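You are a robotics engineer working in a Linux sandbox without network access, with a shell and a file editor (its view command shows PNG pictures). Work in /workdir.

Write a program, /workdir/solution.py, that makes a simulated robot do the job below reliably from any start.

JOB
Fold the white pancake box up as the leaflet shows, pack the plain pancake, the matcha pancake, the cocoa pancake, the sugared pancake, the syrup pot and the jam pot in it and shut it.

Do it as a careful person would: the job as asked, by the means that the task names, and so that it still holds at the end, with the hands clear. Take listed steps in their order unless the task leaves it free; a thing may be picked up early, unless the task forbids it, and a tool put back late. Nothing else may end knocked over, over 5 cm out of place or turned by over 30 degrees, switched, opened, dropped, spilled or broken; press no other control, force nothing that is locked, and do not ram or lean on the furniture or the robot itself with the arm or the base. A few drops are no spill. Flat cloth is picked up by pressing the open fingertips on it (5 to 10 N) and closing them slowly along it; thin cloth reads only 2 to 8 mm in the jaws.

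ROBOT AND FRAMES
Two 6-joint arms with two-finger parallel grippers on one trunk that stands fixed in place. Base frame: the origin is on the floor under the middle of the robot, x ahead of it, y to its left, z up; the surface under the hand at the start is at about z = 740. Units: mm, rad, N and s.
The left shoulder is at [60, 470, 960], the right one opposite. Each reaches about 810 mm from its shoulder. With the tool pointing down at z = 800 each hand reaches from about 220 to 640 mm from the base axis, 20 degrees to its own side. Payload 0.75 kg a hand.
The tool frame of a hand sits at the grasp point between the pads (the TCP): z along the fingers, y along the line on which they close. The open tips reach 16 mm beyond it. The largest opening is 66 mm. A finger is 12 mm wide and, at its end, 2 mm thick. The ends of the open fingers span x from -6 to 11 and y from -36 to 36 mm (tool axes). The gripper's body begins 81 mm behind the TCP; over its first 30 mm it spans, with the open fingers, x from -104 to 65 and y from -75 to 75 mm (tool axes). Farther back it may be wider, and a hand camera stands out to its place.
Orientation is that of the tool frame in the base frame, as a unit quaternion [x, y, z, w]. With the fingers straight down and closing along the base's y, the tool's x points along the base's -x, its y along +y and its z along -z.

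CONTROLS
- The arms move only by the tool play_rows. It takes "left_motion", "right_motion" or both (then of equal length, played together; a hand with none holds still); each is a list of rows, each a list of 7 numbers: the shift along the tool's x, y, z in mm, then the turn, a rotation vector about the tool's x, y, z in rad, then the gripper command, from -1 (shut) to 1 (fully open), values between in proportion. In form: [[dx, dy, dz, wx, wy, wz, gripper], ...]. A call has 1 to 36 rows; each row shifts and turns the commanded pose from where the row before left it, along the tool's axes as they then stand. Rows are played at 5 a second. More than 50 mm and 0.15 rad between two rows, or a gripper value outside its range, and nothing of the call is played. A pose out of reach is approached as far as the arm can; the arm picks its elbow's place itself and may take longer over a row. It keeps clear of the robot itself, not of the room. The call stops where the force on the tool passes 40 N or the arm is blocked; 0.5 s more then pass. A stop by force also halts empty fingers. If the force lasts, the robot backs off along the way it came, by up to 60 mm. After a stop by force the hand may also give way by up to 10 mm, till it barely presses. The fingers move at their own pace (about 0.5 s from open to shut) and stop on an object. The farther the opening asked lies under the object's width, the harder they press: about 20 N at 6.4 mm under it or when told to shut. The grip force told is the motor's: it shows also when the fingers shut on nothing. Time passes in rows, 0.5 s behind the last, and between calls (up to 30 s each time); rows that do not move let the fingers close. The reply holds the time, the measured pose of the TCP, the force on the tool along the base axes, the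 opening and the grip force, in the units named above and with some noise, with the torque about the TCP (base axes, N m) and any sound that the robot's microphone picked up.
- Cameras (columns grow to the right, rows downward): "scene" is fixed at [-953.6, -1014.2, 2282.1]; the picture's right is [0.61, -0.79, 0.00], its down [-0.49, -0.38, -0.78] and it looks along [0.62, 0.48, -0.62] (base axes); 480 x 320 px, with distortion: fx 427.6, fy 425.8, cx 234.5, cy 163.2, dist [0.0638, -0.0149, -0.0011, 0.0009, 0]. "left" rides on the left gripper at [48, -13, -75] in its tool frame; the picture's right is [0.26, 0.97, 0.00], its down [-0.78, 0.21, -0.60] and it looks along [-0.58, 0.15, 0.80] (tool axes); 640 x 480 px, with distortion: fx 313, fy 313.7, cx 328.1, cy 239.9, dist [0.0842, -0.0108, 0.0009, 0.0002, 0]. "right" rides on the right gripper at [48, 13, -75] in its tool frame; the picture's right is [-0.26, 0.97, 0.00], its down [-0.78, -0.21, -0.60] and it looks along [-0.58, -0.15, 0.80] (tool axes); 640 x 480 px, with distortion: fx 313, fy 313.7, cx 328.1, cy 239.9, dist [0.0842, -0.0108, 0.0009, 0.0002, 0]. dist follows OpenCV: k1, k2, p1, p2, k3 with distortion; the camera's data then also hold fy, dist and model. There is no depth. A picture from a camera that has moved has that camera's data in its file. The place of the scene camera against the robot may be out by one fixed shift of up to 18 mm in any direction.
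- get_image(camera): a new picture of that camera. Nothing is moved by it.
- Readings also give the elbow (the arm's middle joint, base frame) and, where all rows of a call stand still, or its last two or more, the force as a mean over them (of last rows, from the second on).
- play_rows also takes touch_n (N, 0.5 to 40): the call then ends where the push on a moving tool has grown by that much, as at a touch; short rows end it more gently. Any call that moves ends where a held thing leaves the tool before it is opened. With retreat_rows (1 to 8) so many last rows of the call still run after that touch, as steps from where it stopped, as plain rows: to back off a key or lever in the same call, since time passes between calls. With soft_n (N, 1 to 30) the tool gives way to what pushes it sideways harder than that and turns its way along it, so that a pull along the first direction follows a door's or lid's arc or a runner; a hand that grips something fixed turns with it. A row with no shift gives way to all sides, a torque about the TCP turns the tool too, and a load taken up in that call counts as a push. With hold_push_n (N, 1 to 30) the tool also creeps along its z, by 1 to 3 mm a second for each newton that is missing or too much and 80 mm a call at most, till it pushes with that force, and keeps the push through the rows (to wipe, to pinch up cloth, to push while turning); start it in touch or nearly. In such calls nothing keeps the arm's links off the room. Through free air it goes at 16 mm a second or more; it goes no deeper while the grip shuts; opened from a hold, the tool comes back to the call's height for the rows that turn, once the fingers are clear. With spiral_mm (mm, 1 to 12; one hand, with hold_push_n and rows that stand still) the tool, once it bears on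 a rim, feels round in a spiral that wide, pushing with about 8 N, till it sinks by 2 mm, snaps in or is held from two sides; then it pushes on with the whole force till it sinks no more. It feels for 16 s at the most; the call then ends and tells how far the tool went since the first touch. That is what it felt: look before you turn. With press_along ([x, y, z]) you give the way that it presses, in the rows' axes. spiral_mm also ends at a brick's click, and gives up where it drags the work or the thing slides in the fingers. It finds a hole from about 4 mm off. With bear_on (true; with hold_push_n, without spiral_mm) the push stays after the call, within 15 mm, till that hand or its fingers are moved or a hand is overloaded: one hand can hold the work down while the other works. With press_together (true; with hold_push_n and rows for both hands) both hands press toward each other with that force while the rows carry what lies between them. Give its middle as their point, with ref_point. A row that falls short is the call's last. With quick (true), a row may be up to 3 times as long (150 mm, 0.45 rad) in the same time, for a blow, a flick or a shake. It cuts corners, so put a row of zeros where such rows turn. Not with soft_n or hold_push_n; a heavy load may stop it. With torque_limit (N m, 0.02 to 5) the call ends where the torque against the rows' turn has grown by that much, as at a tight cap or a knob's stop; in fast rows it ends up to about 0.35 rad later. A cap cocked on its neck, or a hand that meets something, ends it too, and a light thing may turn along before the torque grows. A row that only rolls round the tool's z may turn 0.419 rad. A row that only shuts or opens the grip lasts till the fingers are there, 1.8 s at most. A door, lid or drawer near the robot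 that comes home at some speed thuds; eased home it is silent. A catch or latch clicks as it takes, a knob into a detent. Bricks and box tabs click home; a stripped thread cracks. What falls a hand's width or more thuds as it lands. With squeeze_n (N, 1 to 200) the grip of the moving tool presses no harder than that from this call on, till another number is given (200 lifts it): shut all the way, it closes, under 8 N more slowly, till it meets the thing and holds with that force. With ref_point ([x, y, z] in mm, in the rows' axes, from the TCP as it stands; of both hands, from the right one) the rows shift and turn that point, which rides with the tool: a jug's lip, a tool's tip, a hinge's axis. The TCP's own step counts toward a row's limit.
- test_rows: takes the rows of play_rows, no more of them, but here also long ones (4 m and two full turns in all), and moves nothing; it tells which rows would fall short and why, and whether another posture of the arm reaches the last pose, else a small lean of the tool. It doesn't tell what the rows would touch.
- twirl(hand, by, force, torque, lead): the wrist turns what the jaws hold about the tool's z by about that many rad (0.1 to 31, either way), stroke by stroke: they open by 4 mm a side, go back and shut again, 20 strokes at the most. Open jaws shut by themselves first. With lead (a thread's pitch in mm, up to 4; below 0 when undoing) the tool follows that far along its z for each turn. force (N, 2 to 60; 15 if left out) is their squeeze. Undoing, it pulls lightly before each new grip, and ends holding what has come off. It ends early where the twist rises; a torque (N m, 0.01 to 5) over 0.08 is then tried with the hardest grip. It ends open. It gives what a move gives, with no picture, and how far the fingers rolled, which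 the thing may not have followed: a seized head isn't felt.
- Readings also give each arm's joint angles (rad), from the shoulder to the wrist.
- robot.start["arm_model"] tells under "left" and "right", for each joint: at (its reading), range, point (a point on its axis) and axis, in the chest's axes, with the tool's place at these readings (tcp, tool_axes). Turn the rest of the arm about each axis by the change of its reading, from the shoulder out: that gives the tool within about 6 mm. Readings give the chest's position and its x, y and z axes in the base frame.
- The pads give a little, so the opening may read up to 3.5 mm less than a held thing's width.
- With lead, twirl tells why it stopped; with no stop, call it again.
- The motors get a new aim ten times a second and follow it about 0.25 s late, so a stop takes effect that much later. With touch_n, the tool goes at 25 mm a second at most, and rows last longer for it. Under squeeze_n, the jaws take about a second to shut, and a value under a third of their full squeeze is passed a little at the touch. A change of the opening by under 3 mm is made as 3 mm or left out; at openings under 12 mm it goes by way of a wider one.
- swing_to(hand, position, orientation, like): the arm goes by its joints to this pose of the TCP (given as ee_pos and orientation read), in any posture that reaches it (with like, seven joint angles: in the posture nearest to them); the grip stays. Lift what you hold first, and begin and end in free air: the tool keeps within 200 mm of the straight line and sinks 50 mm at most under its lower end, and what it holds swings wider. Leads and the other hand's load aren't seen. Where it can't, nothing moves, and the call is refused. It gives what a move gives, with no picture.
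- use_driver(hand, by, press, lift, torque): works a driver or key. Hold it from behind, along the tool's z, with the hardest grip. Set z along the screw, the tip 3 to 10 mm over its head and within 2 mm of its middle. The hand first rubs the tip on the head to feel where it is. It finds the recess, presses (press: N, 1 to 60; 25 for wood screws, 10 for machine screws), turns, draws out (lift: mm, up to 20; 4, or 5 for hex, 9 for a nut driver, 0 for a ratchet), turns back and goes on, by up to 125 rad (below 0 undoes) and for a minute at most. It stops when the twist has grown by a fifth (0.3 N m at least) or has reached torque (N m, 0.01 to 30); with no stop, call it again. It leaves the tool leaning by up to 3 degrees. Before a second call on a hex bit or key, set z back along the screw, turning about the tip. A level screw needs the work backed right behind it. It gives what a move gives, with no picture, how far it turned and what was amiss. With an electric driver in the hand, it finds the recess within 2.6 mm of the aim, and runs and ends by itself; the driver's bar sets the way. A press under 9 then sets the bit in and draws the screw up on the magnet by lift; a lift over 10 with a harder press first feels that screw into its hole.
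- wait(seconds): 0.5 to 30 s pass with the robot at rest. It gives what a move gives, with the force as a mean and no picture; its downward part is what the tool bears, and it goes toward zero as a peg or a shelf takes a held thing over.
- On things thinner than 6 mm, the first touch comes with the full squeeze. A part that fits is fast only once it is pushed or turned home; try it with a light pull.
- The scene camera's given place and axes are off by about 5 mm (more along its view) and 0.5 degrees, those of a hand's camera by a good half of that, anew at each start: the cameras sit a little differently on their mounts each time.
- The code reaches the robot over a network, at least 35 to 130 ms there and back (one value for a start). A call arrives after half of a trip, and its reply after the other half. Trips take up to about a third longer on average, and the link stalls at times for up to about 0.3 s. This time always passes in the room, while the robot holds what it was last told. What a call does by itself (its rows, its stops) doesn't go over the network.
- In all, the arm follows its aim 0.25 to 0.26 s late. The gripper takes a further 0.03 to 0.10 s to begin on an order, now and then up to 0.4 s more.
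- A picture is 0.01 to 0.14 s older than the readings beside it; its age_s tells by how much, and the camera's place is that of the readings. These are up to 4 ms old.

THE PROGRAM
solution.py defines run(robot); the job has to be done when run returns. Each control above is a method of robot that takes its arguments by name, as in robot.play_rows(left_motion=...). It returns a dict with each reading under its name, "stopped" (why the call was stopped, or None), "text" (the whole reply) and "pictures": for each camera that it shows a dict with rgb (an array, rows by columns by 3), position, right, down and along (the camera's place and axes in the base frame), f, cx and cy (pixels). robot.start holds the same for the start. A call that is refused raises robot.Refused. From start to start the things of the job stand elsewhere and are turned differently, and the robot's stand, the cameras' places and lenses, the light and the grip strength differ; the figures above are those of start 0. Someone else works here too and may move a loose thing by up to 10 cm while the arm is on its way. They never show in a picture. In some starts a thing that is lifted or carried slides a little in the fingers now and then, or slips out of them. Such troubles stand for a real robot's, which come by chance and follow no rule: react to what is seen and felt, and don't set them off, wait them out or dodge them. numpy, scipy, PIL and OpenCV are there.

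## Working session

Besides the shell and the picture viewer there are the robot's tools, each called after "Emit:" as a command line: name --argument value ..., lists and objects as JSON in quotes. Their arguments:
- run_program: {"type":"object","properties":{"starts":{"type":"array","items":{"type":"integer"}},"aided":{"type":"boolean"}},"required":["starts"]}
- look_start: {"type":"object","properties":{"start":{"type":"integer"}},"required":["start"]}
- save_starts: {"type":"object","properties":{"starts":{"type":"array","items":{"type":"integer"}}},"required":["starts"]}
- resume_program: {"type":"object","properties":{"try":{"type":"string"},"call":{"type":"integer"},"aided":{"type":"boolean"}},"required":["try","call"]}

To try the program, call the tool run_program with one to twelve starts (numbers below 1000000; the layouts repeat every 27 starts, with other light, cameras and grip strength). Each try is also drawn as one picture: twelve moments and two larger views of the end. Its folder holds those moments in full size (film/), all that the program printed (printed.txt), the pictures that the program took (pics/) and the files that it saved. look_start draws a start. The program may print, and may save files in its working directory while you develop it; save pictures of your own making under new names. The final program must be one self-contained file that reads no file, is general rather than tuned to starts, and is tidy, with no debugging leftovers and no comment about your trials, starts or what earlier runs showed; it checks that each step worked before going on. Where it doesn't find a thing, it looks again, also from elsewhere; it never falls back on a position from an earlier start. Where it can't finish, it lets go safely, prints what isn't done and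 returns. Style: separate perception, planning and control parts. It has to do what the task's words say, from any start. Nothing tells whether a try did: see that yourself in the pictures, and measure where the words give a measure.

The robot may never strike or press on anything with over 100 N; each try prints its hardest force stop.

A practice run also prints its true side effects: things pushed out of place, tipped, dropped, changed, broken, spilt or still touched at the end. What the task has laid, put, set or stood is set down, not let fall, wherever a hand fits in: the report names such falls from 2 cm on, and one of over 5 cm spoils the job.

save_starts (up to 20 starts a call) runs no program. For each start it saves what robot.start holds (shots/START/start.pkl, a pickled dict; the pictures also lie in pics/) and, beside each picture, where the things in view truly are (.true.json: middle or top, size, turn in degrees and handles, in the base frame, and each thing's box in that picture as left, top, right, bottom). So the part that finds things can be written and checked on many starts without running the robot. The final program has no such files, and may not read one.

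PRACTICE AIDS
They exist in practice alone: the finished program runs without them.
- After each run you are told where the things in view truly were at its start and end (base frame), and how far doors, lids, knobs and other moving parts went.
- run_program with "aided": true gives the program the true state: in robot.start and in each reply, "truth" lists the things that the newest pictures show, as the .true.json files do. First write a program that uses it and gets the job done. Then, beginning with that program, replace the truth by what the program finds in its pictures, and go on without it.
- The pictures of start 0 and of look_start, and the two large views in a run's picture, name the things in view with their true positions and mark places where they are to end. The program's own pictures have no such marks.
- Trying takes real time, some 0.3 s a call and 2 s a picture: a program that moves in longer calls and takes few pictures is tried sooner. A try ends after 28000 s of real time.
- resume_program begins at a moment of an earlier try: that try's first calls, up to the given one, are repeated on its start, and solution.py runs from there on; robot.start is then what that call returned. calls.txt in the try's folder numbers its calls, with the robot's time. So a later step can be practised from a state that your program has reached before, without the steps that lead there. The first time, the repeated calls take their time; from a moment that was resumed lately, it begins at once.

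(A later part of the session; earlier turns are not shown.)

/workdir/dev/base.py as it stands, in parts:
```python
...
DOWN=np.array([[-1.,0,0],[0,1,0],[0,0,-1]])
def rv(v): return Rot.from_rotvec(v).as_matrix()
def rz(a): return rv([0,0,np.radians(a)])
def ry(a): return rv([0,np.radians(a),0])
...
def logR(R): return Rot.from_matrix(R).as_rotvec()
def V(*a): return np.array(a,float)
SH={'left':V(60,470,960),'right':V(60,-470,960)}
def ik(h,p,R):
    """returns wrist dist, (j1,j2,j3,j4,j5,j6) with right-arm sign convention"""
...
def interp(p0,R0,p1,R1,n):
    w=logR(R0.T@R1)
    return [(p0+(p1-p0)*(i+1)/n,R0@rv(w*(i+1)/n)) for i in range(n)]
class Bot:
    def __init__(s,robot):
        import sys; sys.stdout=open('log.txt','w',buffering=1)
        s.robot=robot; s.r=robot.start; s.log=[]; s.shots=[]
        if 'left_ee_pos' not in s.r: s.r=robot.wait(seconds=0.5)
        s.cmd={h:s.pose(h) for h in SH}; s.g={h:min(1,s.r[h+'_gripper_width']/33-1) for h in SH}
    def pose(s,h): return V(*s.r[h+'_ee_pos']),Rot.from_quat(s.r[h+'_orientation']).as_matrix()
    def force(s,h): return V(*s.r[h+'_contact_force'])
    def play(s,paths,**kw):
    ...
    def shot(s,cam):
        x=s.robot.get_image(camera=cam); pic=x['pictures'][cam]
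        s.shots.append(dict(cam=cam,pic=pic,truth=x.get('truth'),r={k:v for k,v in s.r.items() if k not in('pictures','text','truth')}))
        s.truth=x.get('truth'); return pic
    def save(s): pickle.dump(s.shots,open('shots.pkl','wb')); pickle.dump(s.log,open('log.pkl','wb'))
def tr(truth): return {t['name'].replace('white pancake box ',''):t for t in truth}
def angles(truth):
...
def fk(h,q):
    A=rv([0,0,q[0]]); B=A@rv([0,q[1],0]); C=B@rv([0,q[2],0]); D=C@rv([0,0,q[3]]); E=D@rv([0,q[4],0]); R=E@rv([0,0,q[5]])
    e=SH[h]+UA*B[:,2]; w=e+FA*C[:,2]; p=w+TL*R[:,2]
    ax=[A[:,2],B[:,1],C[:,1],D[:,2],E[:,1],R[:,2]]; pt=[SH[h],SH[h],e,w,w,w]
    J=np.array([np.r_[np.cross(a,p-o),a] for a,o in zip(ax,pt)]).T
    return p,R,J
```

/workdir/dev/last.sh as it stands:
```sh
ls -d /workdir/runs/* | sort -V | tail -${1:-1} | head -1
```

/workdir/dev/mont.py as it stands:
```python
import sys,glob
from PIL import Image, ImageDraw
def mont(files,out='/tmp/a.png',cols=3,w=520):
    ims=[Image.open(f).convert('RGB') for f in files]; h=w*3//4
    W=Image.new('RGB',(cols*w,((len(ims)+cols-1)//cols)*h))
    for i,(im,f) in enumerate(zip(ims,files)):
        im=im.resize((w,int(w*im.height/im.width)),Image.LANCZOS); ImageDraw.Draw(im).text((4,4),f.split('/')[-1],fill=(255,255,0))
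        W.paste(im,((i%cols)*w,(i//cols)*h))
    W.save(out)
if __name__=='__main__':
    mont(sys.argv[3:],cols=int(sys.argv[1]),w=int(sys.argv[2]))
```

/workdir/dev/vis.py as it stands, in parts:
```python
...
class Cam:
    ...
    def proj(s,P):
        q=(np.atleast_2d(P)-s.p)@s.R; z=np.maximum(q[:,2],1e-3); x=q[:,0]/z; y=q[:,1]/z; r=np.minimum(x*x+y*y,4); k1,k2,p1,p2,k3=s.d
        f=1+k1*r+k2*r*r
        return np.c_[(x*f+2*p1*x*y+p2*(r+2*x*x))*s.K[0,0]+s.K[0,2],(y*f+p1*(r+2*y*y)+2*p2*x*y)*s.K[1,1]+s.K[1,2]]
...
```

View /tmp/a.png

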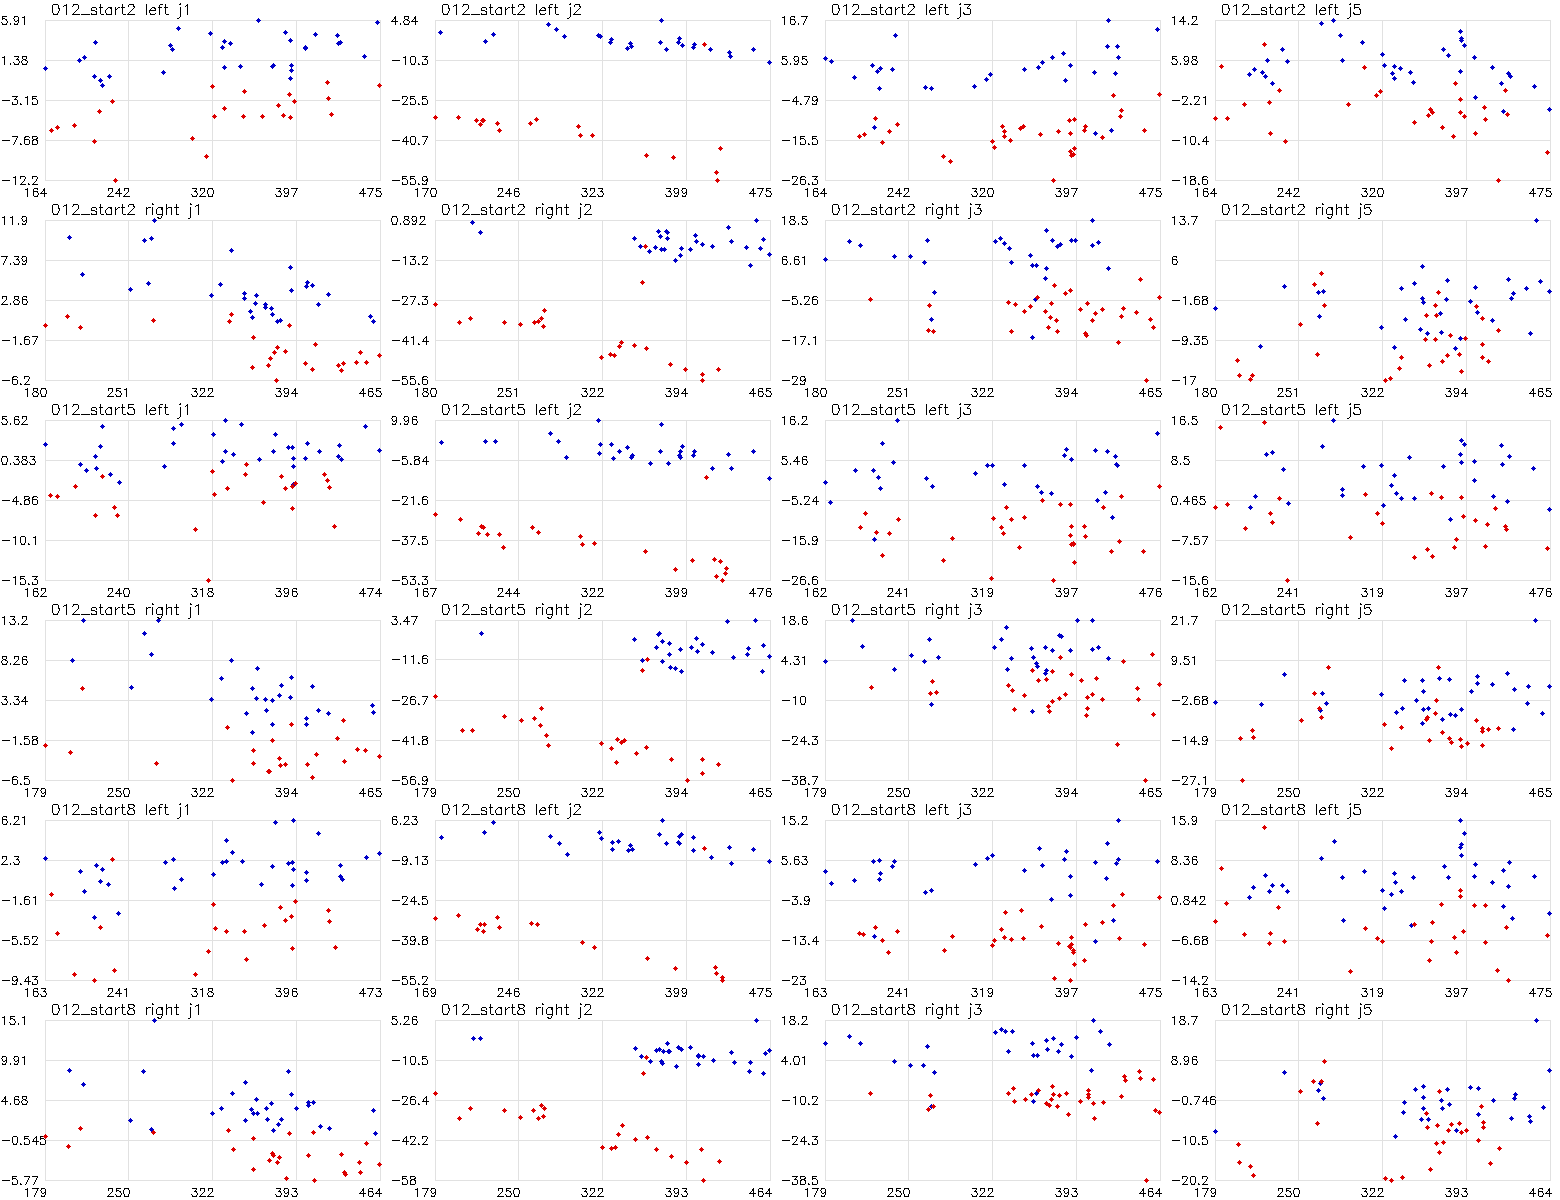

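```bash
cd /workdir; cat > dev/ctl.py <<'EOF'
from base import *
KJ=V(90,260,250,60,160,30)
def G(w): return w/33-1
def lead(q,s):
    r=306*np.sin(q[1])+200*np.sin(q[1]+q[2])
    return (s*V(3,10+0.0325*r,9,0,4,0)+V(0,-2-0.0625*r,-2,0,0,0))/1000
class Bot2(Bot):
    """goal poses are of the finger tip (16 mm past the TCP), in the box frame"""
    def __init__(s,robot,T,off):
        super().__init__(robot); s.T=T; s.off={h:(v[0].copy(),v[1].copy()) for h,v in off.items()}
        s.des={h:s.pose(h) for h in SH}; s.dir={h:np.zeros(6) for h in SH}; s.trim={h:np.zeros(6) for h in SH}; s.load={h:np.zeros(3) for h in SH}
        for h in SH: s.sync(h,True)
    def to_read(s,h,p,R):
        dp,dr=s.off[h]; Rw=s.T[1]@R; pw=s.T[0]+s.T[1]@V(*p)-16*Rw[:,2]
        return pw-dp, rv(-np.radians(dr))@Rw
    def from_read(s,h,p,R):
        dp,dr=s.off[h]; Rw=rv(np.radians(dr))@R
        return s.T[1].T@(p+dp+16*Rw[:,2]-s.T[0]), s.T[1].T@Rw
    def tip(s,h): return s.from_read(h,*s.pose(h))
    def goal(s,h): return s.from_read(h,*s.des[h])
    def ff(s,h,q):
        J=fk(h,q)[2]; return J@(lead(q,s.dir[h])+J[:3].T@(s.T[1]@s.load[h])/1000/KJ)
    def run(s,paths,**kw):
        out={}
        for h,path in paths.items():
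            o=[]; q0=ik(h,*s.des[h])[1]
            for e in path:
                p,R=s.to_read(h,e[0],e[1]); d,q=ik(h,p,R)
                if d>600: print('   reach',h,round(d))
                s.dir[h]=np.clip(s.dir[h]+((q-q0+np.pi)%(2*np.pi)-np.pi)/0.0015,-1,1); q0=q; s.des[h]=(p,R)
                x=s.ff(h,q)+s.trim[h]
                o.append((p+x[:3],rv(x[3:])@R,None if len(e)<3 or e[2] is None else G(e[2])))
            out[h]=o
        return s.play(out,**kw)
    def seg(s,h,pts,step=20,ast=0.08):
        p0,R0=s.goal(h); out=[]
        for e in pts:
            p=V(*e[0]); R=R0 if len(e)<2 or e[1] is None else e[1]; g=e[2] if len(e)>2 else None
            n=max(1,int(np.ceil(max(np.linalg.norm(p-p0)/step,np.linalg.norm(logR(R0.T@R))/ast))))
            out+=[(a,b,g) for a,b in interp(p0,R0,p,R,n)]; p0,R0=p,R
        return out
    def mv(s,h,p=None,R=None,g=None,step=20,tag='',fix=0,**kw):
        if p is None: p=s.goal(h)[0]
        s.mvs(h,[(p,R,g)],step,tag,fix,**kw)
    def mvs(s,h,pts,step=20,tag='',fix=0,**kw):
        s.run({h:s.seg(h,pts,step)},**kw)
        for i in range(fix):
            if np.linalg.norm(s.des[h][0]-s.pose(h)[0])<1.3: break
            g=s.goal(h); s.sync(h); s.run({h:s.seg(h,[g])})
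        if tag is not None: s.rep(h,tag)
    def by(s,h,d,**kw): s.mv(h,s.goal(h)[0]+V(*d),**kw)
    def state(s):
        t=tr(s.r.get('truth') or []); b=t.get('white pancake box',{})
        ab=lambda n:''.join(w[0] for w in n.split()) if ' ' in n else n
        return f"{[int(x) for x in b.get('centre',[])]} {b.get('yaw')} {b.get('tilt')} "+' '.join(f"{ab(n)} {v['now']:.0f}" for n,v in sorted(t.items()) if abs(v.get('now',0))>0.9)
    def rep(s,h,tag=''):
        p=s.tip(h)[0]
        print(tag,h[0],s.goal(h)[0],'e',p-s.goal(h)[0],'F',s.T[1].T@s.force(h),'w',s.r[h+'_gripper_width'],s.state())
    def track(s):
        b=tr(s.r['truth'])['white pancake box']; s.T=(V(*b['centre'][:2],740),rz(b['yaw']+180))
    def sync(s,h,rot=False):
        p,R=s.pose(h); s.des[h]=(p,R if rot else s.des[h][1])
        s.trim[h]=np.r_[s.cmd[h][0]-p,logR(s.cmd[h][1]@s.des[h][1].T)]-s.ff(h,ik(h,*s.des[h])[1])
    def touch(s,h,maxd=30,n=3.5,step=1.5,load=4):
        s.by(h,(0,0,-3),tag=None); f0=s.force(h)[2]; s.sync(h)
        for i in range(int(maxd/step)):
            s.by(h,(0,0,-step),tag=None)
            if s.force(h)[2]-f0>n: break
        s.rep(h,'touch'); s.des[h]=(s.pose(h)[0],s.des[h][1]); s.load[h]=V(0,0,-load); s.mv(h,tag='load')
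    def free(s,h): s.load[h]=np.zeros(3)
def tool(az,tilt,roll=0):
    """fingers lean so that they point toward azimuth az; roll 0: tool x points back along -az (camera behind)"""
    return rz(az)@ry(-tilt)@DOWN@rz(roll)
OFF5={'right':(V(-1,6.5,1),V(0,-2.6,-1.2)),'left':(V(2,-4,-5),V(.6,-1,.4))}
T5=(V(424,-85,740),rz(6))
EOF
cat > solution.py <<'EOF'
import sys; sys.path.insert(0,'/workdir/dev')
from ctl import *
def run(robot):
    b=Bot2(robot,T5,OFF5)
    RR=tool(0,10,-90); RL=tool(-70,30)
    b.mv('right',(-132,-50,100),RR,66)
    b.mv('left',(20,60,60),RL,0)
    b.mv('left',(20,60,20),fix=1); b.touch('left',load=10)
    b.mv('right',(-132,-50,18),fix=1); b.touch('right')
    for i in range(4): b.by('right',V(4,0,0),step=2)
    b.shot('right'); b.shot('left'); b.free('right')
    for u,z in ((-114,12),(-110,20),(-103,27),(-90,33),(-72,36)): b.mv('right',(u,-50,z),step=4)
    b.shot('right'); b.shot('left')
    for u in (-105,-62,-100,-52,-95,-42,-90): b.mv('right',(u,-50,36),step=10)
    b.shot('right'); b.shot('left')
    robot.wait(seconds=10); b.mv('right',(-90,-50,100))
    b.shot('scene')
    b.save()
EOF
```

```text
(no output)
```

Emit:
run_program --starts '[5]' --aided true

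```text
start 5: the program ran to its end; ended at 68 s after 55 calls; force stops 0; side effects: pancake box is still touched; picture: runs/013_start5/film.png
truly, at the start (base frame, mm): white pancake box middle [424.0, -85.0, 741.0], turned -174.0 degrees; plain pancake middle [354.0, 323.0, 756.0], turned 93.0 degrees; white pancake box inside top [424.0, -87.0, 743.0], turned -174.0 degrees; matcha pancake middle [358.0, 237.0, 756.0], turned 173.0 degrees; cocoa pancake middle [444.0, 327.0, 756.0], turned -107.0 degrees; sugared pancake middle [448.0, 242.0, 756.0], turned -27.0 degrees; syrup pot middle [533.0, 332.0, 756.0], turned -87.0 degrees; jam pot middle [538.0, 246.0, 756.0], turned -87.0 degrees; steel tray middle [448.0, 285.0, 746.0], turned -87.0 degrees; white pancake box right front ear middle [286.0, 8.0, 741.0], turned to -0.0 degrees (shut 90.0, open 0.0); white pancake box right side middle [297.0, -99.0, 741.0], turned to 0.0 degrees (shut 90.0, open 0.0); white pancake box front wall middle [413.0, 22.0, 741.0], turned to -0.0 degrees (shut 90.0, open 0.0); white pancake box wall top middle [410.0, 52.0, 741.0], turned to -0.0 degrees (shut 90.0, open 0.0); white pancake box inner wall middle [407.0, 81.0, 741.0], turned to -0.0 degrees (shut 90.0, open 0.0); white pancake box right back ear middle [308.0, -206.0, 741.0], turned to 0.0 degrees (shut 90.0, open 0.0); white pancake box back wall middle [436.0, -193.0, 741.0], turned to -0.0 degrees (shut 90.0, open 0.0)
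truly, at the end (base frame, mm): white pancake box middle [427.0, -88.0, 741.0], turned -174.0 degrees; plain pancake middle [354.0, 323.0, 756.0], turned 93.0 degrees; white pancake box inside top [427.0, -90.0, 743.0], turned -174.0 degrees; matcha pancake middle [358.0, 237.0, 756.0], turned 173.0 degrees; cocoa pancake middle [444.0, 327.0, 756.0], turned -107.0 degrees; sugared pancake middle [448.0, 242.0, 756.0], turned -27.0 degrees; syrup pot middle [533.0, 332.0, 756.0], turned -87.0 degrees; jam pot middle [538.0, 246.0, 756.0], turned -87.0 degrees; white pancake box front wall middle [416.0, 20.0, 742.0], turned to 0.0 degrees (shut 90.0, open 0.0); white pancake box wall top middle [413.0, 49.0, 742.0], turned to -0.0 degrees (shut 90.0, open 0.0); white pancake box inner wall middle [410.0, 78.0, 742.0], turned to -0.0 degrees (shut 90.0, open 0.0); white pancake box left front ear middle [543.0, 32.0, 742.0], turned to 0.0 degrees (shut 90.0, open 0.0); white pancake box right side middle [300.0, -102.0, 742.0], turned to 1.1 degrees (shut 90.0, open 0.0); white pancake box left side middle [555.0, -75.0, 742.0], turned to 0.0 degrees (shut 90.0, open 0.0); white pancake box right back ear middle [311.0, -208.0, 742.0], turned to -0.0 degrees (shut 90.0, open 0.0); white pancake box right front ear middle [289.0, 5.0, 742.0], turned to 0.0 degrees (shut 90.0, open 0.0)
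truly, parts that move: white pancake box right front ear turns from 90 (shut) to 0 (open) degrees: -0 at the start, -0 to -0 on the way, 0 at the end; white pancake box right side turns from 90 (shut) to 0 (open) degrees: 0 at the start, 0 to 2.9 on the way, 1.1 at the end; white pancake box front wall turns from 90 (shut) to 0 (open) degrees: -0 at the start, -0 to -0 on the way, 0 at the end; white pancake box wall top turns from 90 (shut) to 0 (open) degrees: -0 at the start, -0 to -0 on the way, -0 at the end; white pancake box inner wall turns from 90 (shut) to 0 (open) degrees: -0 at the start, -0 to -0 on the way, -0 at the end; white pancake box right back ear turns from 90 (shut) to 0 (open) degrees: 0 at the start, 0 to 0 on the way, -0 at the end; white pancake box back wall turns from 90 (shut) to 0 (open) degrees: -0 at the start, -0 to -0 on the way, -0 at the end; white pancake box right lid wing turns from 90 (shut) to 0 (open) degrees: 0 at the start, 0 to 0 on the way, 0 at the end
```

```bash
cd /workdir; cd $(sh dev/last.sh); cut -c1-300 log.txt | tr -s ' '
```

```text
 r [-132. -50. 100.] e [ 3.2 4.3 -4.2] F [0.6 1.7 1.3] w 66.0 [424, -85, 741] -174.0 0 
 l [20. 60. 60.] e [ 3.4 -1.3 1.6] F [-4.3 4.4 1.9] w 0.0 [424, -85, 741] -174.0 0 
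 l [20. 60. 20.] e [ 2.4 -0.9 -0.7] F [ 4.3 -5.8 -3.8] w 0.0 [424, -85, 741] -174.0 0 
touch l [20.7 59.6 -3.3] e [ 2.6 -4.1 8. ] F [-3.5 3.7 5.4] w 0.0 [426, -87, 742] -174.0 0 
load l [23.3 55.6 4.6] e [ 0.4 -0.3 -0.1] F [-5.2 9.4 14.5] w 0.0 [426, -87, 741] -174.0 0 
 r [-132. -50. 18.] e [0.8 0.7 0.2] F [ 2.9 3.6 -3.5] w 66.0 [426, -87, 741] -174.0 0 
touch r [-132.3 -49.7 6. ] e [-0.1 -1.3 0.4] F [-1.7 -2.1 7.3] w 66.0 [426, -88, 741] -174.0 0 
load r [-132.2 -50.8 6.4] e [-0.2 -0.2 -0.1] F [-1.4 0.5 15.4] w 66.0 [426, -88, 741] -174.0 0 
 r [-128.2 -50.8 6.4] e [-4.1 0.4 -0.1] F [-9.7 -5. 9.2] w 66.0 [426, -88, 741] -174.0 0 
 r [-124.2 -50.8 6.4] e [-3.6 1. -0.1] F [-7.3 -3.8 6.9] w 66.0 [426, -88, 741] -174.0 0 
 r [-120.2 -50.8 6.4] e [-3.9 1.6 -0.3] F [-8.3 -5.1 8.7] w 66.0 [426, -88, 741] -174.0 0 
 r [-116.2 -50.8 6.4] e [-4.9 2.6 -0.1] F [-7.9 -4.4 6.6] w 66.0 [426, -88, 741] -174.0 0 
 r [-114. -50. 12.] e [-2.5 0.7 -2.5] F [-3.6 -0.9 -3.3] w 66.0 [426, -88, 742] -174.0 0 rs 3
 r [-110. -50. 20.] e [1.7 2.1 2.5] F [-0.4 0.2 -3.9] w 66.0 [427, -88, 741] -174.0 0 rs 1
 r [-103. -50. 27.] e [2.3 1.8 2. ] F [-0.8 -0.7 -3.2] w 66.0 [427, -88, 741] -174.0 0 rs 1
 r [-90. -50. 33.] e [1.8 1.2 2. ] F [-3.1 -3.7 1.3] w 66.0 [427, -88, 741] -174.0 0 rs 1
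 r [-72. -50. 36.] e [1.4 1.9 1.7] F [-3.8 -3.6 1.8] w 66.0 [427, -88, 741] -174.0 0 rs 1
 r [-105. -50. 36.] e [ 0.1 -0.2 0.4] F [ 3.9 3.5 -2.9] w 66.0 [427, -88, 741] -174.0 0 rs 1
 r [-62. -50. 36.] e [0.2 0. 1.5] F [-3.4 -3.9 1.1] w 66.0 [427, -88, 741] -174.0 0 rs 1
 r [-100. -50. 36.] e [ 0. -0.3 1.5] F [ 4.4 3.5 -2.4] w 66.0 [427, -88, 741] -174.0 0 rs 1
 r [-52. -50. 36.] e [2.3 1.4 2.6] F [-2.4 -2.5 0. ] w 66.0 [427, -88, 741] -174.0 0 rs 1
 r [-95. -50. 36.] e [0.6 0.7 2.3] F [ 4.1 3.8 -2.5] w 66.0 [427, -88, 741] -174.0 0 rs 1
 r [-42. -50. 36.] e [1.8 1.9 2.7] F [-4.7 -2.8 1.2] w 66.0 [427, -88, 741] -174.0 0 rs 1
 r [-90. -50. 36.] e [0.3 1. 1.7] F [ 3.8 4.1 -2.5] w 66.0 [427, -88, 741] -174.0 0 rs 1
 r [-90. -50. 100.] e [0.7 2.1 2.1] F [ 0.4 -0.1 -2.9] w 66.0 [427, -88, 741] -174.0 0 rs 1
```

```bash
cd /workdir; cat > solution.py <<'EOF'
import sys; sys.path.insert(0,'/workdir/dev')
from ctl import *
def run(robot):
    b=Bot2(robot,T5,OFF5)
    RR=tool(0,10,-90); RL=tool(-70,30)
    b.mv('right',(-128,-50,100),RR,66)
    b.mv('left',(20,50,60),RL,0)
    b.mv('left',(20,50,14),fix=1); b.touch('left',load=10)
    b.mv('right',(-128,-50,16),fix=1); b.touch('right',load=1)
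    for i in range(4): b.by('right',V(4,0,0),step=2)
    b.shot('right'); b.free('right')
    for u,z in ((-110,9),(-108,12),(-105,16),(-101,20),(-96,25),(-88,31),(-72,36)): b.mv('right',(u,-50,z),step=4)
    b.shot('right'); b.shot('left')
    for u in (-115,-62,-110,-52,-105,-42,-100): b.mv('right',(u,-50,36),step=10)
    b.shot('right'); b.shot('left')
    robot.wait(seconds=10); b.mv('right',(-110,-50,100))
    b.shot('scene')
    b.save()
EOF
```

```text
(no output)
```

Emit:
run_program --starts '[5]' --aided true

```text
start 5: the program ran to its end; ended at 65 s after 49 calls; force stops 0; side effects: pancake box is still touched; picture: runs/014_start5/film.png
truly, at the start (base frame, mm): white pancake box middle [424.0, -85.0, 741.0], turned -174.0 degrees; plain pancake middle [354.0, 323.0, 756.0], turned 93.0 degrees; white pancake box inside top [424.0, -87.0, 743.0], turned -174.0 degrees; matcha pancake middle [358.0, 237.0, 756.0], turned 173.0 degrees; cocoa pancake middle [444.0, 327.0, 756.0], turned -107.0 degrees; sugared pancake middle [448.0, 242.0, 756.0], turned -27.0 degrees; syrup pot middle [533.0, 332.0, 756.0], turned -87.0 degrees; jam pot middle [538.0, 246.0, 756.0], turned -87.0 degrees; steel tray middle [448.0, 285.0, 746.0], turned -87.0 degrees; white pancake box right front ear middle [286.0, 8.0, 741.0], turned to -0.0 degrees (shut 90.0, open 0.0); white pancake box right side middle [297.0, -99.0, 741.0], turned to 0.0 degrees (shut 90.0, open 0.0); white pancake box front wall middle [413.0, 22.0, 741.0], turned to -0.0 degrees (shut 90.0, open 0.0); white pancake box wall top middle [410.0, 52.0, 741.0], turned to -0.0 degrees (shut 90.0, open 0.0); white pancake box inner wall middle [407.0, 81.0,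 741.0], turned to -0.0 degrees (shut 90.0, open 0.0); white pancake box right back ear middle [308.0, -206.0, 741.0], turned to 0.0 degrees (shut 90.0, open 0.0); white pancake box back wall middle [436.0, -193.0, 741.0], turned to -0.0 degrees (shut 90.0, open 0.0)
truly, at the end (base frame, mm): white pancake box middle [430.0, -86.0, 741.0], turned -172.0 degrees; plain pancake middle [354.0, 323.0, 756.0], turned 93.0 degrees; white pancake box inside top [430.0, -88.0, 743.0], turned -172.0 degrees; matcha pancake middle [358.0, 237.0, 756.0], turned 173.0 degrees; cocoa pancake middle [444.0, 327.0, 756.0], turned -107.0 degrees; sugared pancake middle [448.0, 242.0, 756.0], turned -27.0 degrees; syrup pot middle [533.0, 332.0, 756.0], turned -87.0 degrees; jam pot middle [538.0, 246.0, 756.0], turned -87.0 degrees; white pancake box front wall middle [416.0, 21.0, 742.0], turned to 0.0 degrees (shut 90.0, open 0.0); white pancake box wall top middle [412.0, 51.0, 742.0], turned to -0.0 degrees (shut 90.0, open 0.0); white pancake box inner wall middle [408.0, 80.0, 742.0], turned to -0.0 degrees (shut 90.0, open 0.0); white pancake box left front ear middle [543.0, 37.0, 742.0], turned to 0.0 degrees (shut 90.0, open 0.0); white pancake box right side middle [303.0, -103.0, 742.0], turned to 0.4 degrees (shut 90.0, open 0.0); white pancake box left side middle [557.0, -69.0, 742.0], turned to 0.0 degrees (shut 90.0, open 0.0); white pancake box right back ear middle [317.0, -210.0, 742.0], turned to 0.0 degrees (shut 90.0, open 0.0); white pancake box right front ear middle [289.0, 4.0, 742.0], turned to 0.0 degrees (shut 90.0, open 0.0)
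truly, parts that move: white pancake box right front ear turns from 90 (shut) to 0 (open) degrees: -0 at the start, -0 to -0 on the way, 0 at the end; white pancake box right side turns from 90 (shut) to 0 (open) degrees: 0 at the start, 0 to 0.4 on the way, 0.4 at the end; white pancake box front wall turns from 90 (shut) to 0 (open) degrees: -0 at the start, -0 to -0 on the way, 0 at the end; white pancake box wall top turns from 90 (shut) to 0 (open) degrees: -0 at the start, -0 to -0 on the way, -0 at the end; white pancake box inner wall turns from 90 (shut) to 0 (open) degrees: -0 at the start, -0 to -0 on the way, -0 at the end; white pancake box right back ear turns from 90 (shut) to 0 (open) degrees: 0 at the start, 0 to 0 on the way, 0 at the end; white pancake box back wall turns from 90 (shut) to 0 (open) degrees: -0 at the start, -0 to -0 on the way, -0 at the end; white pancake box right lid wing turns from 90 (shut) to 0 (open) degrees: 0 at the start, 0 to 0 on the way, 0 at the end
```

```bash
cd /workdir; cd $(sh dev/last.sh); cut -c1-300 log.txt | tr -s ' '
```

```text
 r [-128. -50. 100.] e [ 2.8 4.1 -4.4] F [0.1 1.1 1.9] w 66.0 [424, -85, 741] -174.0 0 
 l [20. 50. 60.] e [ 4.3 -1.6 2.3] F [-4.7 5.1 1.3] w 0.0 [424, -85, 741] -174.0 0 
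 l [20. 50. 14.] e [ 0.3 -3.5 1.3] F [ 5.3 -6.2 -2.2] w 0.0 [424, -85, 741] -174.0 0 
touch l [19.6 46.8 -0.8] e [ 1.7 -1.3 5.7] F [-3.4 6.1 5.7] w 0.0 [425, -86, 741] -174.0 0 
load l [21.4 45.5 4.9] e [ 0.3 -0.5 -0.3] F [-3.4 5.1 11. ] w 0.0 [425, -86, 741] -174.0 0 
 r [-128. -50. 16.] e [ 0.4 0.2 -0.5] F [ 3.7 3.2 -2.7] w 66.0 [425, -87, 741] -174.0 0 
touch r [-128.9 -50.7 5.9] e [-0.8 -0.8 0.7] F [-4.1 -3.3 7.3] w 66.0 [425, -87, 741] -174.0 0 
load r [-129.5 -51.3 6.6] e [-0.1 -0.3 -0.1] F [-1.3 -0.6 12.8] w 66.0 [425, -87, 741] -174.0 0 
 r [-125.5 -51.3 6.6] e [0.2 1.2 1.3] F [-2.4 -3.4 1.4] w 66.0 [425, -87, 741] -174.0 0 
 r [-121.5 -51.3 6.6] e [1.4 2.2 2. ] F [-2.8 -2.9 1.8] w 66.0 [425, -87, 741] -174.0 0 
 r [-117.5 -51.3 6.6] e [-0.1 2.5 2.1] F [-4.6 -3.3 1.7] w 66.0 [425, -87, 741] -174.0 0 
 r [-113.5 -51.3 6.6] e [-2. 1.3 0.6] F [-7.7 -4.7 1.5] w 66.0 [427, -86, 741] -174.0 0 
 r [-110. -50. 9.] e [0.8 2. 1.1] F [-3.6 -2.5 0.8] w 66.0 [430, -86, 741] -172.0 0 
 r [-108. -50. 12.] e [3.2 2.2 2.4] F [-0.1 -0.6 -3. ] w 66.0 [430, -86, 741] -172.0 0 
 r [-105. -50. 16.] e [2.6 2.2 2.6] F [-0.3 0.5 -4. ] w 66.0 [430, -86, 741] -172.0 0 
 r [-101. -50. 20.] e [2.7 2.1 4. ] F [-0.4 -1.6 -4.1] w 66.0 [430, -86, 741] -172.0 0 
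 r [-96. -50. 25.] e [3.1 2.1 3.9] F [-0.5 -1.1 -3.7] w 66.0 [430, -86, 741] -172.0 0 
 r [-88. -50. 31.] e [3.1 2.1 4.4] F [-1. -0.1 -3.4] w 66.0 [430, -86, 741] -172.0 0 
 r [-72. -50. 36.] e [0.6 1.4 4.1] F [-3. -3.7 0.8] w 66.0 [430, -86, 741] -172.0 0 
 r [-115. -50. 36.] e [-0.1 1.3 3.5] F [ 4.1 3.3 -2.4] w 66.0 [430, -86, 741] -172.0 0 
 r [-62. -50. 36.] e [1.4 1. 4.7] F [-3. -3.4 0.9] w 66.0 [430, -86, 741] -172.0 0 
 r [-110. -50. 36.] e [0.6 0.9 2.4] F [ 3.1 4.2 -3. ] w 66.0 [430, -86, 741] -172.0 0 
 r [-52. -50. 36.] e [1.9 1.5 5.2] F [-3.9 -2.8 1.1] w 66.0 [430, -86, 741] -172.0 0 
 r [-105. -50. 36.] e [2. 2.1 4.4] F [ 3.2 3.5 -2.2] w 66.0 [430, -86, 741] -172.0 0 
 r [-42. -50. 36.] e [2.5 3.4 4.9] F [-4.8 -3. 1.3] w 66.0 [430, -86, 741] -172.0 0 
 r [-100. -50. 36.] e [1.1 2.2 3.7] F [ 3.7 4.7 -1.7] w 66.0 [430, -86, 741] -172.0 0 
 r [-110. -50. 100.] e [1.7 0.4 4.1] F [-0.2 -0.5 -4. ] w 66.0 [430, -86, 741] -172.0 0 
```

```bash
cd /workdir; sed -i 's/s\*V(3,10+0.0325\*r,9,0,4,0)/s*V(3,8+0.0325*r,8,0,4,0)/' dev/ctl.py; cat > solution.py <<'EOF'
import sys; sys.path.insert(0,'/workdir/dev')
from ctl import *
def run(robot):
    b=Bot2(robot,T5,OFF5)
    b.mv('left',(-20,220,150),tool(-90,25),66)
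    def pin(t,w=53,u=-99):
        R=tool(0,t,-90); y=R[:,1]*np.sign(R[0,1]); return V(u,0,3)-y*w/2,R
    b.mv('right',(-128,0,100),tool(0,1.5,-90),66)
    b.mv('right',(-128,0,14),fix=1); b.touch('right',load=6)
    b.mv('right',g=52,squeeze_n=6); b.shot('right')
    p0=b.goal('right')[0]-pin(1.5)[0]
    for t in (-3,-8,-15,-25,-35):
        p,R=pin(t); b.mv('right',p+p0,R,step=2)
    b.shot('right'); b.shot('left')
    b.free('right'); b.by('right',(0,0,6),g=66); b.by('right',(0,0,60))
    b.shot('left')
    b.save()
EOF
```

```text
(no output)
```

Emit:
run_program --starts '[5]' --aided true

```text
start 5: the program ran to its end; ended at 27 s after 22 calls; force stops 0; side effects: none; picture: runs/015_start5/film.png
truly, at the start (base frame, mm): white pancake box middle [424.0, -85.0, 741.0], turned -174.0 degrees; plain pancake middle [354.0, 323.0, 756.0], turned 93.0 degrees; white pancake box inside top [424.0, -87.0, 743.0], turned -174.0 degrees; matcha pancake middle [358.0, 237.0, 756.0], turned 173.0 degrees; cocoa pancake middle [444.0, 327.0, 756.0], turned -107.0 degrees; sugared pancake middle [448.0, 242.0, 756.0], turned -27.0 degrees; syrup pot middle [533.0, 332.0, 756.0], turned -87.0 degrees; jam pot middle [538.0, 246.0, 756.0], turned -87.0 degrees; steel tray middle [448.0, 285.0, 746.0], turned -87.0 degrees; white pancake box right front ear middle [286.0, 8.0, 741.0], turned to -0.0 degrees (shut 90.0, open 0.0); white pancake box right side middle [297.0, -99.0, 741.0], turned to 0.0 degrees (shut 90.0, open 0.0); white pancake box front wall middle [413.0, 22.0, 741.0], turned to -0.0 degrees (shut 90.0, open 0.0); white pancake box wall top middle [410.0, 52.0, 741.0], turned to -0.0 degrees (shut 90.0, open 0.0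); white pancake box inner wall middle [407.0, 81.0, 741.0], turned to -0.0 degrees (shut 90.0, open 0.0); white pancake box right back ear middle [308.0, -206.0, 741.0], turned to 0.0 degrees (shut 90.0, open 0.0); white pancake box back wall middle [436.0, -193.0, 741.0], turned to -0.0 degrees (shut 90.0, open 0.0)
truly, at the end (base frame, mm): white pancake box middle [424.0, -84.0, 742.0], turned -174.0 degrees; plain pancake middle [354.0, 323.0, 756.0], turned 93.0 degrees; white pancake box inside top [424.0, -86.0, 743.0], turned -174.0 degrees; syrup pot middle [533.0, 332.0, 756.0], turned -87.0 degrees; jam pot middle [538.0, 246.0, 756.0], turned -87.0 degrees; white pancake box right side middle [296.0, -98.0, 742.0], turned to 0.2 degrees (shut 90.0, open 0.0); white pancake box right back ear middle [308.0, -205.0, 742.0], turned to 0.1 degrees (shut 90.0, open 0.0); white pancake box right front ear middle [285.0, 9.0, 742.0], turned to 0.2 degrees (shut 90.0, open 0.0); white pancake box inner wall middle [406.0, 82.0, 742.0], turned to -0.0 degrees (shut 90.0, open 0.0); white pancake box back wall middle [435.0, -192.0, 742.0], turned to -0.0 degrees (shut 90.0, open 0.0); white pancake box front wall middle [412.0, 23.0, 742.0], turned to 0.1 degrees (shut 90.0, open 0.0); white pancake box wall top middle [409.0, 53.0, 742.0], turned to 0.0 degrees (shut 90.0, open 0.0); steel tray middle [448.0, 285.0, 746.0], turned -87.0 degrees; white pancake box right lid wing middle [330.0, -310.0, 742.0], turned to 0.0 degrees (shut 90.0, open 0.0); white pancake box left front ear middle [539.0, 36.0, 742.0], turned to 0.0 degrees (shut 90.0, open 0.0); white pancake box lid middle [446.0, -294.0, 741.0], turned to -0.0 degrees (shut 90.0, open 0.0)
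truly, parts that move: white pancake box right front ear turns from 90 (shut) to 0 (open) degrees: -0 at the start, -0 to 0.2 on the way, 0.2 at the end; white pancake box right side turns from 90 (shut) to 0 (open) degrees: 0 at the start, 0 to 0.2 on the way, 0.2 at the end; white pancake box front wall turns from 90 (shut) to 0 (open) degrees: -0 at the start, -0 to 0.1 on the way, 0.1 at the end; white pancake box wall top turns from 90 (shut) to 0 (open) degrees: -0 at the start, -0 to -0 on the way, 0 at the end; white pancake box inner wall turns from 90 (shut) to 0 (open) degrees: -0 at the start, -0 to -0 on the way, -0 at the end; white pancake box right back ear turns from 90 (shut) to 0 (open) degrees: 0 at the start, 0 to 0.1 on the way, 0.1 at the end; white pancake box back wall turns from 90 (shut) to 0 (open) degrees: -0 at the start, -0 to -0 on the way, -0 at the end; white pancake box left front ear turns from 90 (shut) to 0 (open) degrees: -0 at the start, -0 to -0 on the way, 0 at the end
```

```bash
cd /workdir; cat > dev/lg <<'EOF'
#!/bin/sh
cd $(sh /workdir/dev/last.sh); pwd; cut -c1-220 log.txt | tr -s ' ' | sed 's/\[ /[/g; s/\. / /g; s/\.\]/]/g; s/ \]/]/g'; tail -4 printed.txt | cut -c1-300
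python3 /workdir/dev/mont.py ${1:-3} ${2:-480} $(ls pics/*.png | grep -v /000_ | tail -${3:-6}) 2>/dev/null
EOF
chmod +x dev/lg; dev/lg 2 520
```

```text
/workdir/runs/015_start5
 l [-20 220 150] e [2 -0.7 -0.6] F [-3 3 0.4] w 66.0 [424, -85, 741] -174.0 0 
 r [-128 -0 100] e [3 3.4 -4.5] F [1.1 0.8 2.4] w 66.0 [424, -85, 741] -174.0 0 
 r [-128 -0 14] e [-0.2 -0.5 -2.9] F [3.6 4.9 -2.7] w 66.0 [424, -85, 741] -174.0 0 
touch r [-128.5 -0.6 3.6] e [-0.8 -0.4 1.3] F [-2.8 -3.3 9.3] w 65.6 [425, -85, 741] -174.0 0 
load r [-129.1 -0.9 4.9] e [0.3 -0.1 0.1] F [-0.9 -1.5 15.3] w 65.6 [425, -85, 741] -174.0 0 
 r [-129.1 -0.9 4.9] e [1.8 -0.3 -0] F [-1.4 -3.7 12.2] w 54.1 [422, -85, 741] -174.0 0 
 r [-129.1 -0.9 7] e [1.8 0.7 0.7] F [-3.9 -5.1 8.4] w 52.4 [422, -85, 741] -174.0 0 
 r [-128.8 -0.9 9.3] e [1.2 1.5 1] F [-4.5 -4.9 7.6] w 52.4 [422, -85, 741] -174.0 0 
 r [-128.2 -0.9 12.5] e [1.2 2.3 2.5] F [-4.2 -3.1 7.1] w 52.0 [422, -85, 741] -174.0 0 
 r [-126.6 -0.9 16.8] e [1.5 3.1 4.2] F [-4 -2.6 8.8] w 52.0 [422, -85, 741] -174.0 0 
 r [-124.3 -0.9 20.8] e [2.6 3.3 5.3] F [-4.8 -3.2 12] w 51.3 [422, -85, 741] -174.0 0 
 r [-124.3 -0.9 26.8] e [0.4 2.7 4.3] F [1.1 2.1 -1.8] w 66.0 [424, -84, 741] -174.0 0 
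 r [-124.3 -0.9 86.8] e [2.1 0.3 -0.2] F [-0.5 -0.9 -2.5] w 66.0 [424, -84, 742] -174.0 0 
```

```bash
cd /workdir; cat > solution.py <<'EOF'
import sys; sys.path.insert(0,'/workdir/dev')
from ctl import *
def run(robot):
    b=Bot2(robot,T5,OFF5)
    RR=tool(0,12,-90); RL=tool(-80,35)
    b.mv('right',(-128,20,100),RR,66)
    b.mv('left',(50,35,60),RL,0)
    b.mv('left',(50,35,14),fix=1); b.touch('left',load=12)
    b.mv('right',(-128,20,16),fix=1); b.touch('right',load=3)
    for i in range(4): b.by('right',V(4.5,0,0),step=2)
    b.shot('right'); b.free('right')
    for u,z in ((-109,9),(-107,12),(-104,16),(-100,20),(-95,25),(-87,31),(-72,36)): b.mv('right',(u,20,z),step=4)
    b.shot('right'); b.shot('left')
    for u in (-115,-62,-110,-52,-105,-42,-100): b.mv('right',(u,20,36),step=10)
    b.shot('right'); b.shot('left')
    robot.wait(seconds=10); b.mv('right',(-110,20,100))
    b.shot('scene')
    b.save()
EOF
```

```text
(no output)
```

Emit:
run_program --starts '[5]' --aided true

```text
start 5: the program ran to its end; ended at 63 s after 46 calls; force stops 0; side effects: pancake box is still touched; picture: runs/016_start5/film.png
truly, at the start (base frame, mm): white pancake box middle [424.0, -85.0, 741.0], turned -174.0 degrees; plain pancake middle [354.0, 323.0, 756.0], turned 93.0 degrees; white pancake box inside top [424.0, -87.0, 743.0], turned -174.0 degrees; matcha pancake middle [358.0, 237.0, 756.0], turned 173.0 degrees; cocoa pancake middle [444.0, 327.0, 756.0], turned -107.0 degrees; sugared pancake middle [448.0, 242.0, 756.0], turned -27.0 degrees; syrup pot middle [533.0, 332.0, 756.0], turned -87.0 degrees; jam pot middle [538.0, 246.0, 756.0], turned -87.0 degrees; steel tray middle [448.0, 285.0, 746.0], turned -87.0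 degrees; white pancake box right front ear middle [286.0, 8.0, 741.0], turned to -0.0 degrees (shut 90.0, open 0.0); white pancake box right side middle [297.0, -99.0, 741.0], turned to 0.0 degrees (shut 90.0, open 0.0); white pancake box front wall middle [413.0, 22.0, 741.0], turned to -0.0 degrees (shut 90.0, open 0.0); white pancake box wall top middle [410.0, 52.0, 741.0], turned to -0.0 degrees (shut 90.0, open 0.0); white pancake box inner wall middle [407.0, 81.0, 741.0], turned to -0.0 degrees (shut 90.0, open 0.0); white pancake box right back ear middle [308.0, -206.0, 741.0], turned to 0.0 degrees (shut 90.0, open 0.0); white pancake box back wall middle [436.0, -193.0, 741.0], turned to -0.0 degrees (shut 90.0, open 0.0)
truly, at the end (base frame, mm): white pancake box middle [434.0, -84.0, 741.0], turned -173.0 degrees; plain pancake middle [354.0, 323.0, 756.0], turned 93.0 degrees; white pancake box inside top [435.0, -86.0, 743.0], turned -173.0 degrees; matcha pancake middle [358.0, 237.0, 756.0], turned 173.0 degrees; cocoa pancake middle [444.0, 327.0, 756.0], turned -107.0 degrees; sugared pancake middle [448.0, 242.0, 756.0], turned -27.0 degrees; syrup pot middle [533.0, 332.0, 756.0], turned -87.0 degrees; jam pot middle [538.0, 246.0, 756.0], turned -87.0 degrees; white pancake box front wall middle [422.0, 24.0, 742.0], turned to 0.0 degrees (shut 90.0, open 0.0); white pancake box left side middle [562.0, -69.0, 742.0], turned to 0.0 degrees (shut 90.0, open 0.0); white pancake box wall top middle [418.0, 53.0, 742.0], turned to -0.0 degrees (shut 90.0, open 0.0); white pancake box left front ear middle [549.0, 38.0, 742.0], turned to 0.0 degrees (shut 90.0, open 0.0); white pancake box right side middle [307.0, -99.0, 742.0], turned to 0.4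 degrees (shut 90.0, open 0.0); white pancake box inner wall middle [415.0, 82.0, 742.0], turned to -0.0 degrees (shut 90.0, open 0.0); white pancake box right front ear middle [295.0, 8.0, 742.0], turned to 0.0 degrees (shut 90.0, open 0.0); white pancake box back wall middle [447.0, -191.0, 741.0], turned to 0.0 degrees (shut 90.0, open 0.0)
truly, parts that move: white pancake box right front ear turns from 90 (shut) to 0 (open) degrees: -0 at the start, -0 to -0 on the way, 0 at the end; white pancake box right side turns from 90 (shut) to 0 (open) degrees: 0 at the start, 0 to 5.6 on the way, 0.4 at the end; white pancake box front wall turns from 90 (shut) to 0 (open) degrees: -0 at the start, -0 to -0 on the way, 0 at the end; white pancake box wall top turns from 90 (shut) to 0 (open) degrees: -0 at the start, -0 to -0 on the way, -0 at the end; white pancake box inner wall turns from 90 (shut) to 0 (open) degrees: -0 at the start, -0 to -0 on the way, -0 at the end; white pancake box right back ear turns from 90 (shut) to 0 (open) degrees: 0 at the start, 0 to 0 on the way, 0 at the end; white pancake box back wall turns from 90 (shut) to 0 (open) degrees: -0 at the start, -0 to -0 on the way, 0 at the end; white pancake box right lid wing turns from 90 (shut) to 0 (open) degrees: 0 at the start, 0 to 0 on the way, 0 at the end
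```

```bash
cd /workdir; dev/lg
```

```text
/workdir/runs/016_start5
 r [-128 20 100] e [3.4 3.8 -5.7] F [-0.1 1.1 2.1] w 66.0 [424, -85, 741] -174.0 0 
 l [50 35 60] e [1.7 -1.6 2.5] F [-5.8 5.4 1.6] w 0.0 [424, -85, 741] -174.0 0 
 l [50 35 14] e [0.9 0.2 -4.2] F [6.2 -6.9 -2.7] w 0.0 [424, -85, 741] -174.0 0 
touch l [51.9 35.2 0.5] e [2.4 -0.4 5.8] F [-3.4 5.3 5.1] w 0.0 [425, -86, 742] -174.0 0 
load l [54.4 34.9 6.3] e [0.3 -0.3 -0.4] F [0 -1.7 15.3] w 0.0 [425, -86, 741] -174.0 0 
 r [-128 20 16] e [-0.3 -0.4 -1.5] F [3.7 4.9 -2.9] w 66.0 [425, -86, 741] -174.0 0 
touch r [-128.5 20.1 8.3] e [-0.6 -0.3 -0.1] F [-2.2 -2.5 8.7] w 66.0 [425, -86, 741] -174.0 0 
load r [-129 19.9 8.2] e [-0.1 -0 -0] F [-2 -1.9 13.5] w 66.0 [425, -86, 741] -174.0 0 
 r [-124.5 19.9 8.2] e [-4.7 0.9 -0.2] F [-9.7 -9.5 11.2] w 66.0 [425, -86, 741] -174.0 0 
 r [-120 19.9 8.2] e [-6.8 2.2 -0.2] F [-11.2 -8.7 11.4] w 66.0 [425, -86, 741] -174.0 0 
 r [-115.5 19.9 8.2] e [-6.8 3.6 -0.4] F [-10.4 -7.2 10.8] w 66.0 [425, -86, 741] -174.0 0 
 r [-111 19.9 8.2] e [-6.2 4.3 -0.4] F [-11.4 -7.2 12.2] w 66.0 [425, -86, 741] -174.0 0 
 r [-109 20 9] e [-7.8 4.5 -1.3] F [-12.4 -7.4 8.3] w 66.0 [425, -86, 741] -174.0 0 
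 r [-107 20 12] e [-7.1 3.9 -3.1] F [-6.7 -1.6 -2.6] w 66.0 [428, -85, 741] -174.0 0 rs 1
 r [-104 20 16] e [-8 3.6 -5.2] F [-7.5 -1.6 -4.5] w 66.0 [430, -85, 741] -174.0 0 rs 3
 r [-100 20 20] e [-9 3.5 -6.6] F [-7.6 -0.5 -3.5] w 66.0 [433, -84, 741] -173.0 0 rs 6
 r [-95 20 25] e [1.3 2.5 -1.8] F [-0.4 -0.8 -2.7] w 66.0 [434, -84, 741] -173.0 0 
 r [-87 20 31] e [1.2 1 -1.9] F [-0.1 -1.1 -3.4] w 66.0 [434, -84, 741] -173.0 0 
 r [-72 20 36] e [0.2 1.8 0.6] F [-3 -3.5 0.5] w 66.0 [434, -84, 741] -173.0 0 
 r [-115 20 36] e [-0.9 1.5 -2.4] F [3.1 4.6 -2.8] w 66.0 [434, -84, 741] -173.0 0 
 r [-62 20 36] e [1 2.6 1.1] F [-3.1 -4.5 1.6] w 66.0 [434, -84, 741] -173.0 0 
 r [-110 20 36] e [-0.8 0.7 -1.7] F [3.2 5.1 -2.1] w 66.0 [434, -84, 741] -173.0 0 
 r [-52 20 36] e [-0.1 0.9 -0.5] F [-4 -4.7 1.1] w 66.0 [434, -84, 741] -173.0 0 
 r [-105 20 36] e [0.1 0.6 -1.1] F [3.5 4.5 -2.7] w 66.0 [434, -84, 741] -173.0 0 
 r [-42 20 36] e [-0.1 1.3 0] F [-3.9 -4.4 0.9] w 66.0 [434, -84, 741] -173.0 0 
 r [-100 20 36] e [-0.6 1.9 -1.9] F [4.2 4.4 -2.5] w 66.0 [434, -84, 741] -173.0 0 
 r [-110 20 100] e [-0.1 2.4 -3] F [-0 -0.1 -3.7] w 66.0 [434, -84, 741] -173.0 0 
```

```bash
cd /workdir/dev; python3 - <<'EOF'
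from vis import *
ims=[]
for s in range(27):
    d=pickle.load(open(f'../shots/{s}/start.pkl','rb'))
    for h in SH:
        c=Cam(d['pictures'][h]); p=V(*d[h+'_ee_pos']); R=Rot.from_quat(d[h+'_orientation']).as_matrix()
        if s<5: print(s,h,R.T@(c.p-p),(R.T@c.R[:,2])*100,c.K[[0,1,0,1],[0,1,2,2]],c.d*100)
        if s<8:
            im=cv2.resize(c.rgb[110:260,170:480],None,fx=1.3,fy=1.3,interpolation=cv2.INTER_CUBIC); im=(255*(im/255.)**0.7).astype(np.uint8)
            for y in(-33,33):
                for x in(-6,6):
                    uv=(c.proj(p+R@V(x,y,16))[0]-[170,110]+.5)*1.3-.5; cv2.circle(im,tuple(np.round(uv).astype(int)),1,(255,0,0) if x>0 else (0,255,0),-1)
            ims.append(im)
cv2.imwrite('/tmp/a.png',np.vstack([np.hstack(ims[k:k+4]) for k in range(0,16,4)])[...,::-1])
EOF
```

```text
0 left [ 48.7 -13.  -74. ] [-57.8  15.3  80.2] [313.  313.7 328.1 239.9] [ 8.4 -1.1  0.1  0.   0. ]
0 right [ 47.9  12.8 -74.9] [-57.7 -15.4  80.2] [313.  313.7 328.1 239.9] [ 8.4 -1.1  0.1  0.   0. ]
1 left [ 49.7 -12.8 -73.6] [-57.6  15.3  80.3] [313.  313.7 328.1 239.9] [ 8.4 -1.1  0.1  0.   0. ]
1 right [ 48.2  12.1 -74.7] [-57.5 -15.2  80.4] [313.  313.7 328.1 239.9] [ 8.4 -1.1  0.1  0.   0. ]
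2 left [ 47.8 -13.2 -74.2] [-57.8  15.2  80.2] [313.  313.7 328.1 239.9] [ 8.4 -1.1  0.1  0.   0. ]
2 right [ 48.2  13.1 -74.7] [-57.8 -15.3  80.2] [313.  313.7 328.1 239.9] [ 8.4 -1.1  0.1  0.   0. ]
3 left [ 48.1 -12.6 -74.3] [-57.6  15.5  80.3] [313.  313.7 328.1 239.9] [ 8.4 -1.1  0.1  0.   0. ]
3 right [ 48.2  12.8 -74.8] [-57.5 -15.2  80.4] [313.  313.7 328.1 239.9] [ 8.4 -1.1  0.1  0.   0. ]
4 left [ 48.1 -13.4 -74.4] [-57.7  15.4  80.2] [313.  313.7 328.1 239.9] [ 8.4 -1.1  0.1  0.   0. ]
4 right [ 47.9  13.  -75. ] [-57.8 -15.2  80.2] [313.  313.7 328.1 239.9] [ 8.4 -1.1  0.1  0.   0. ]
```

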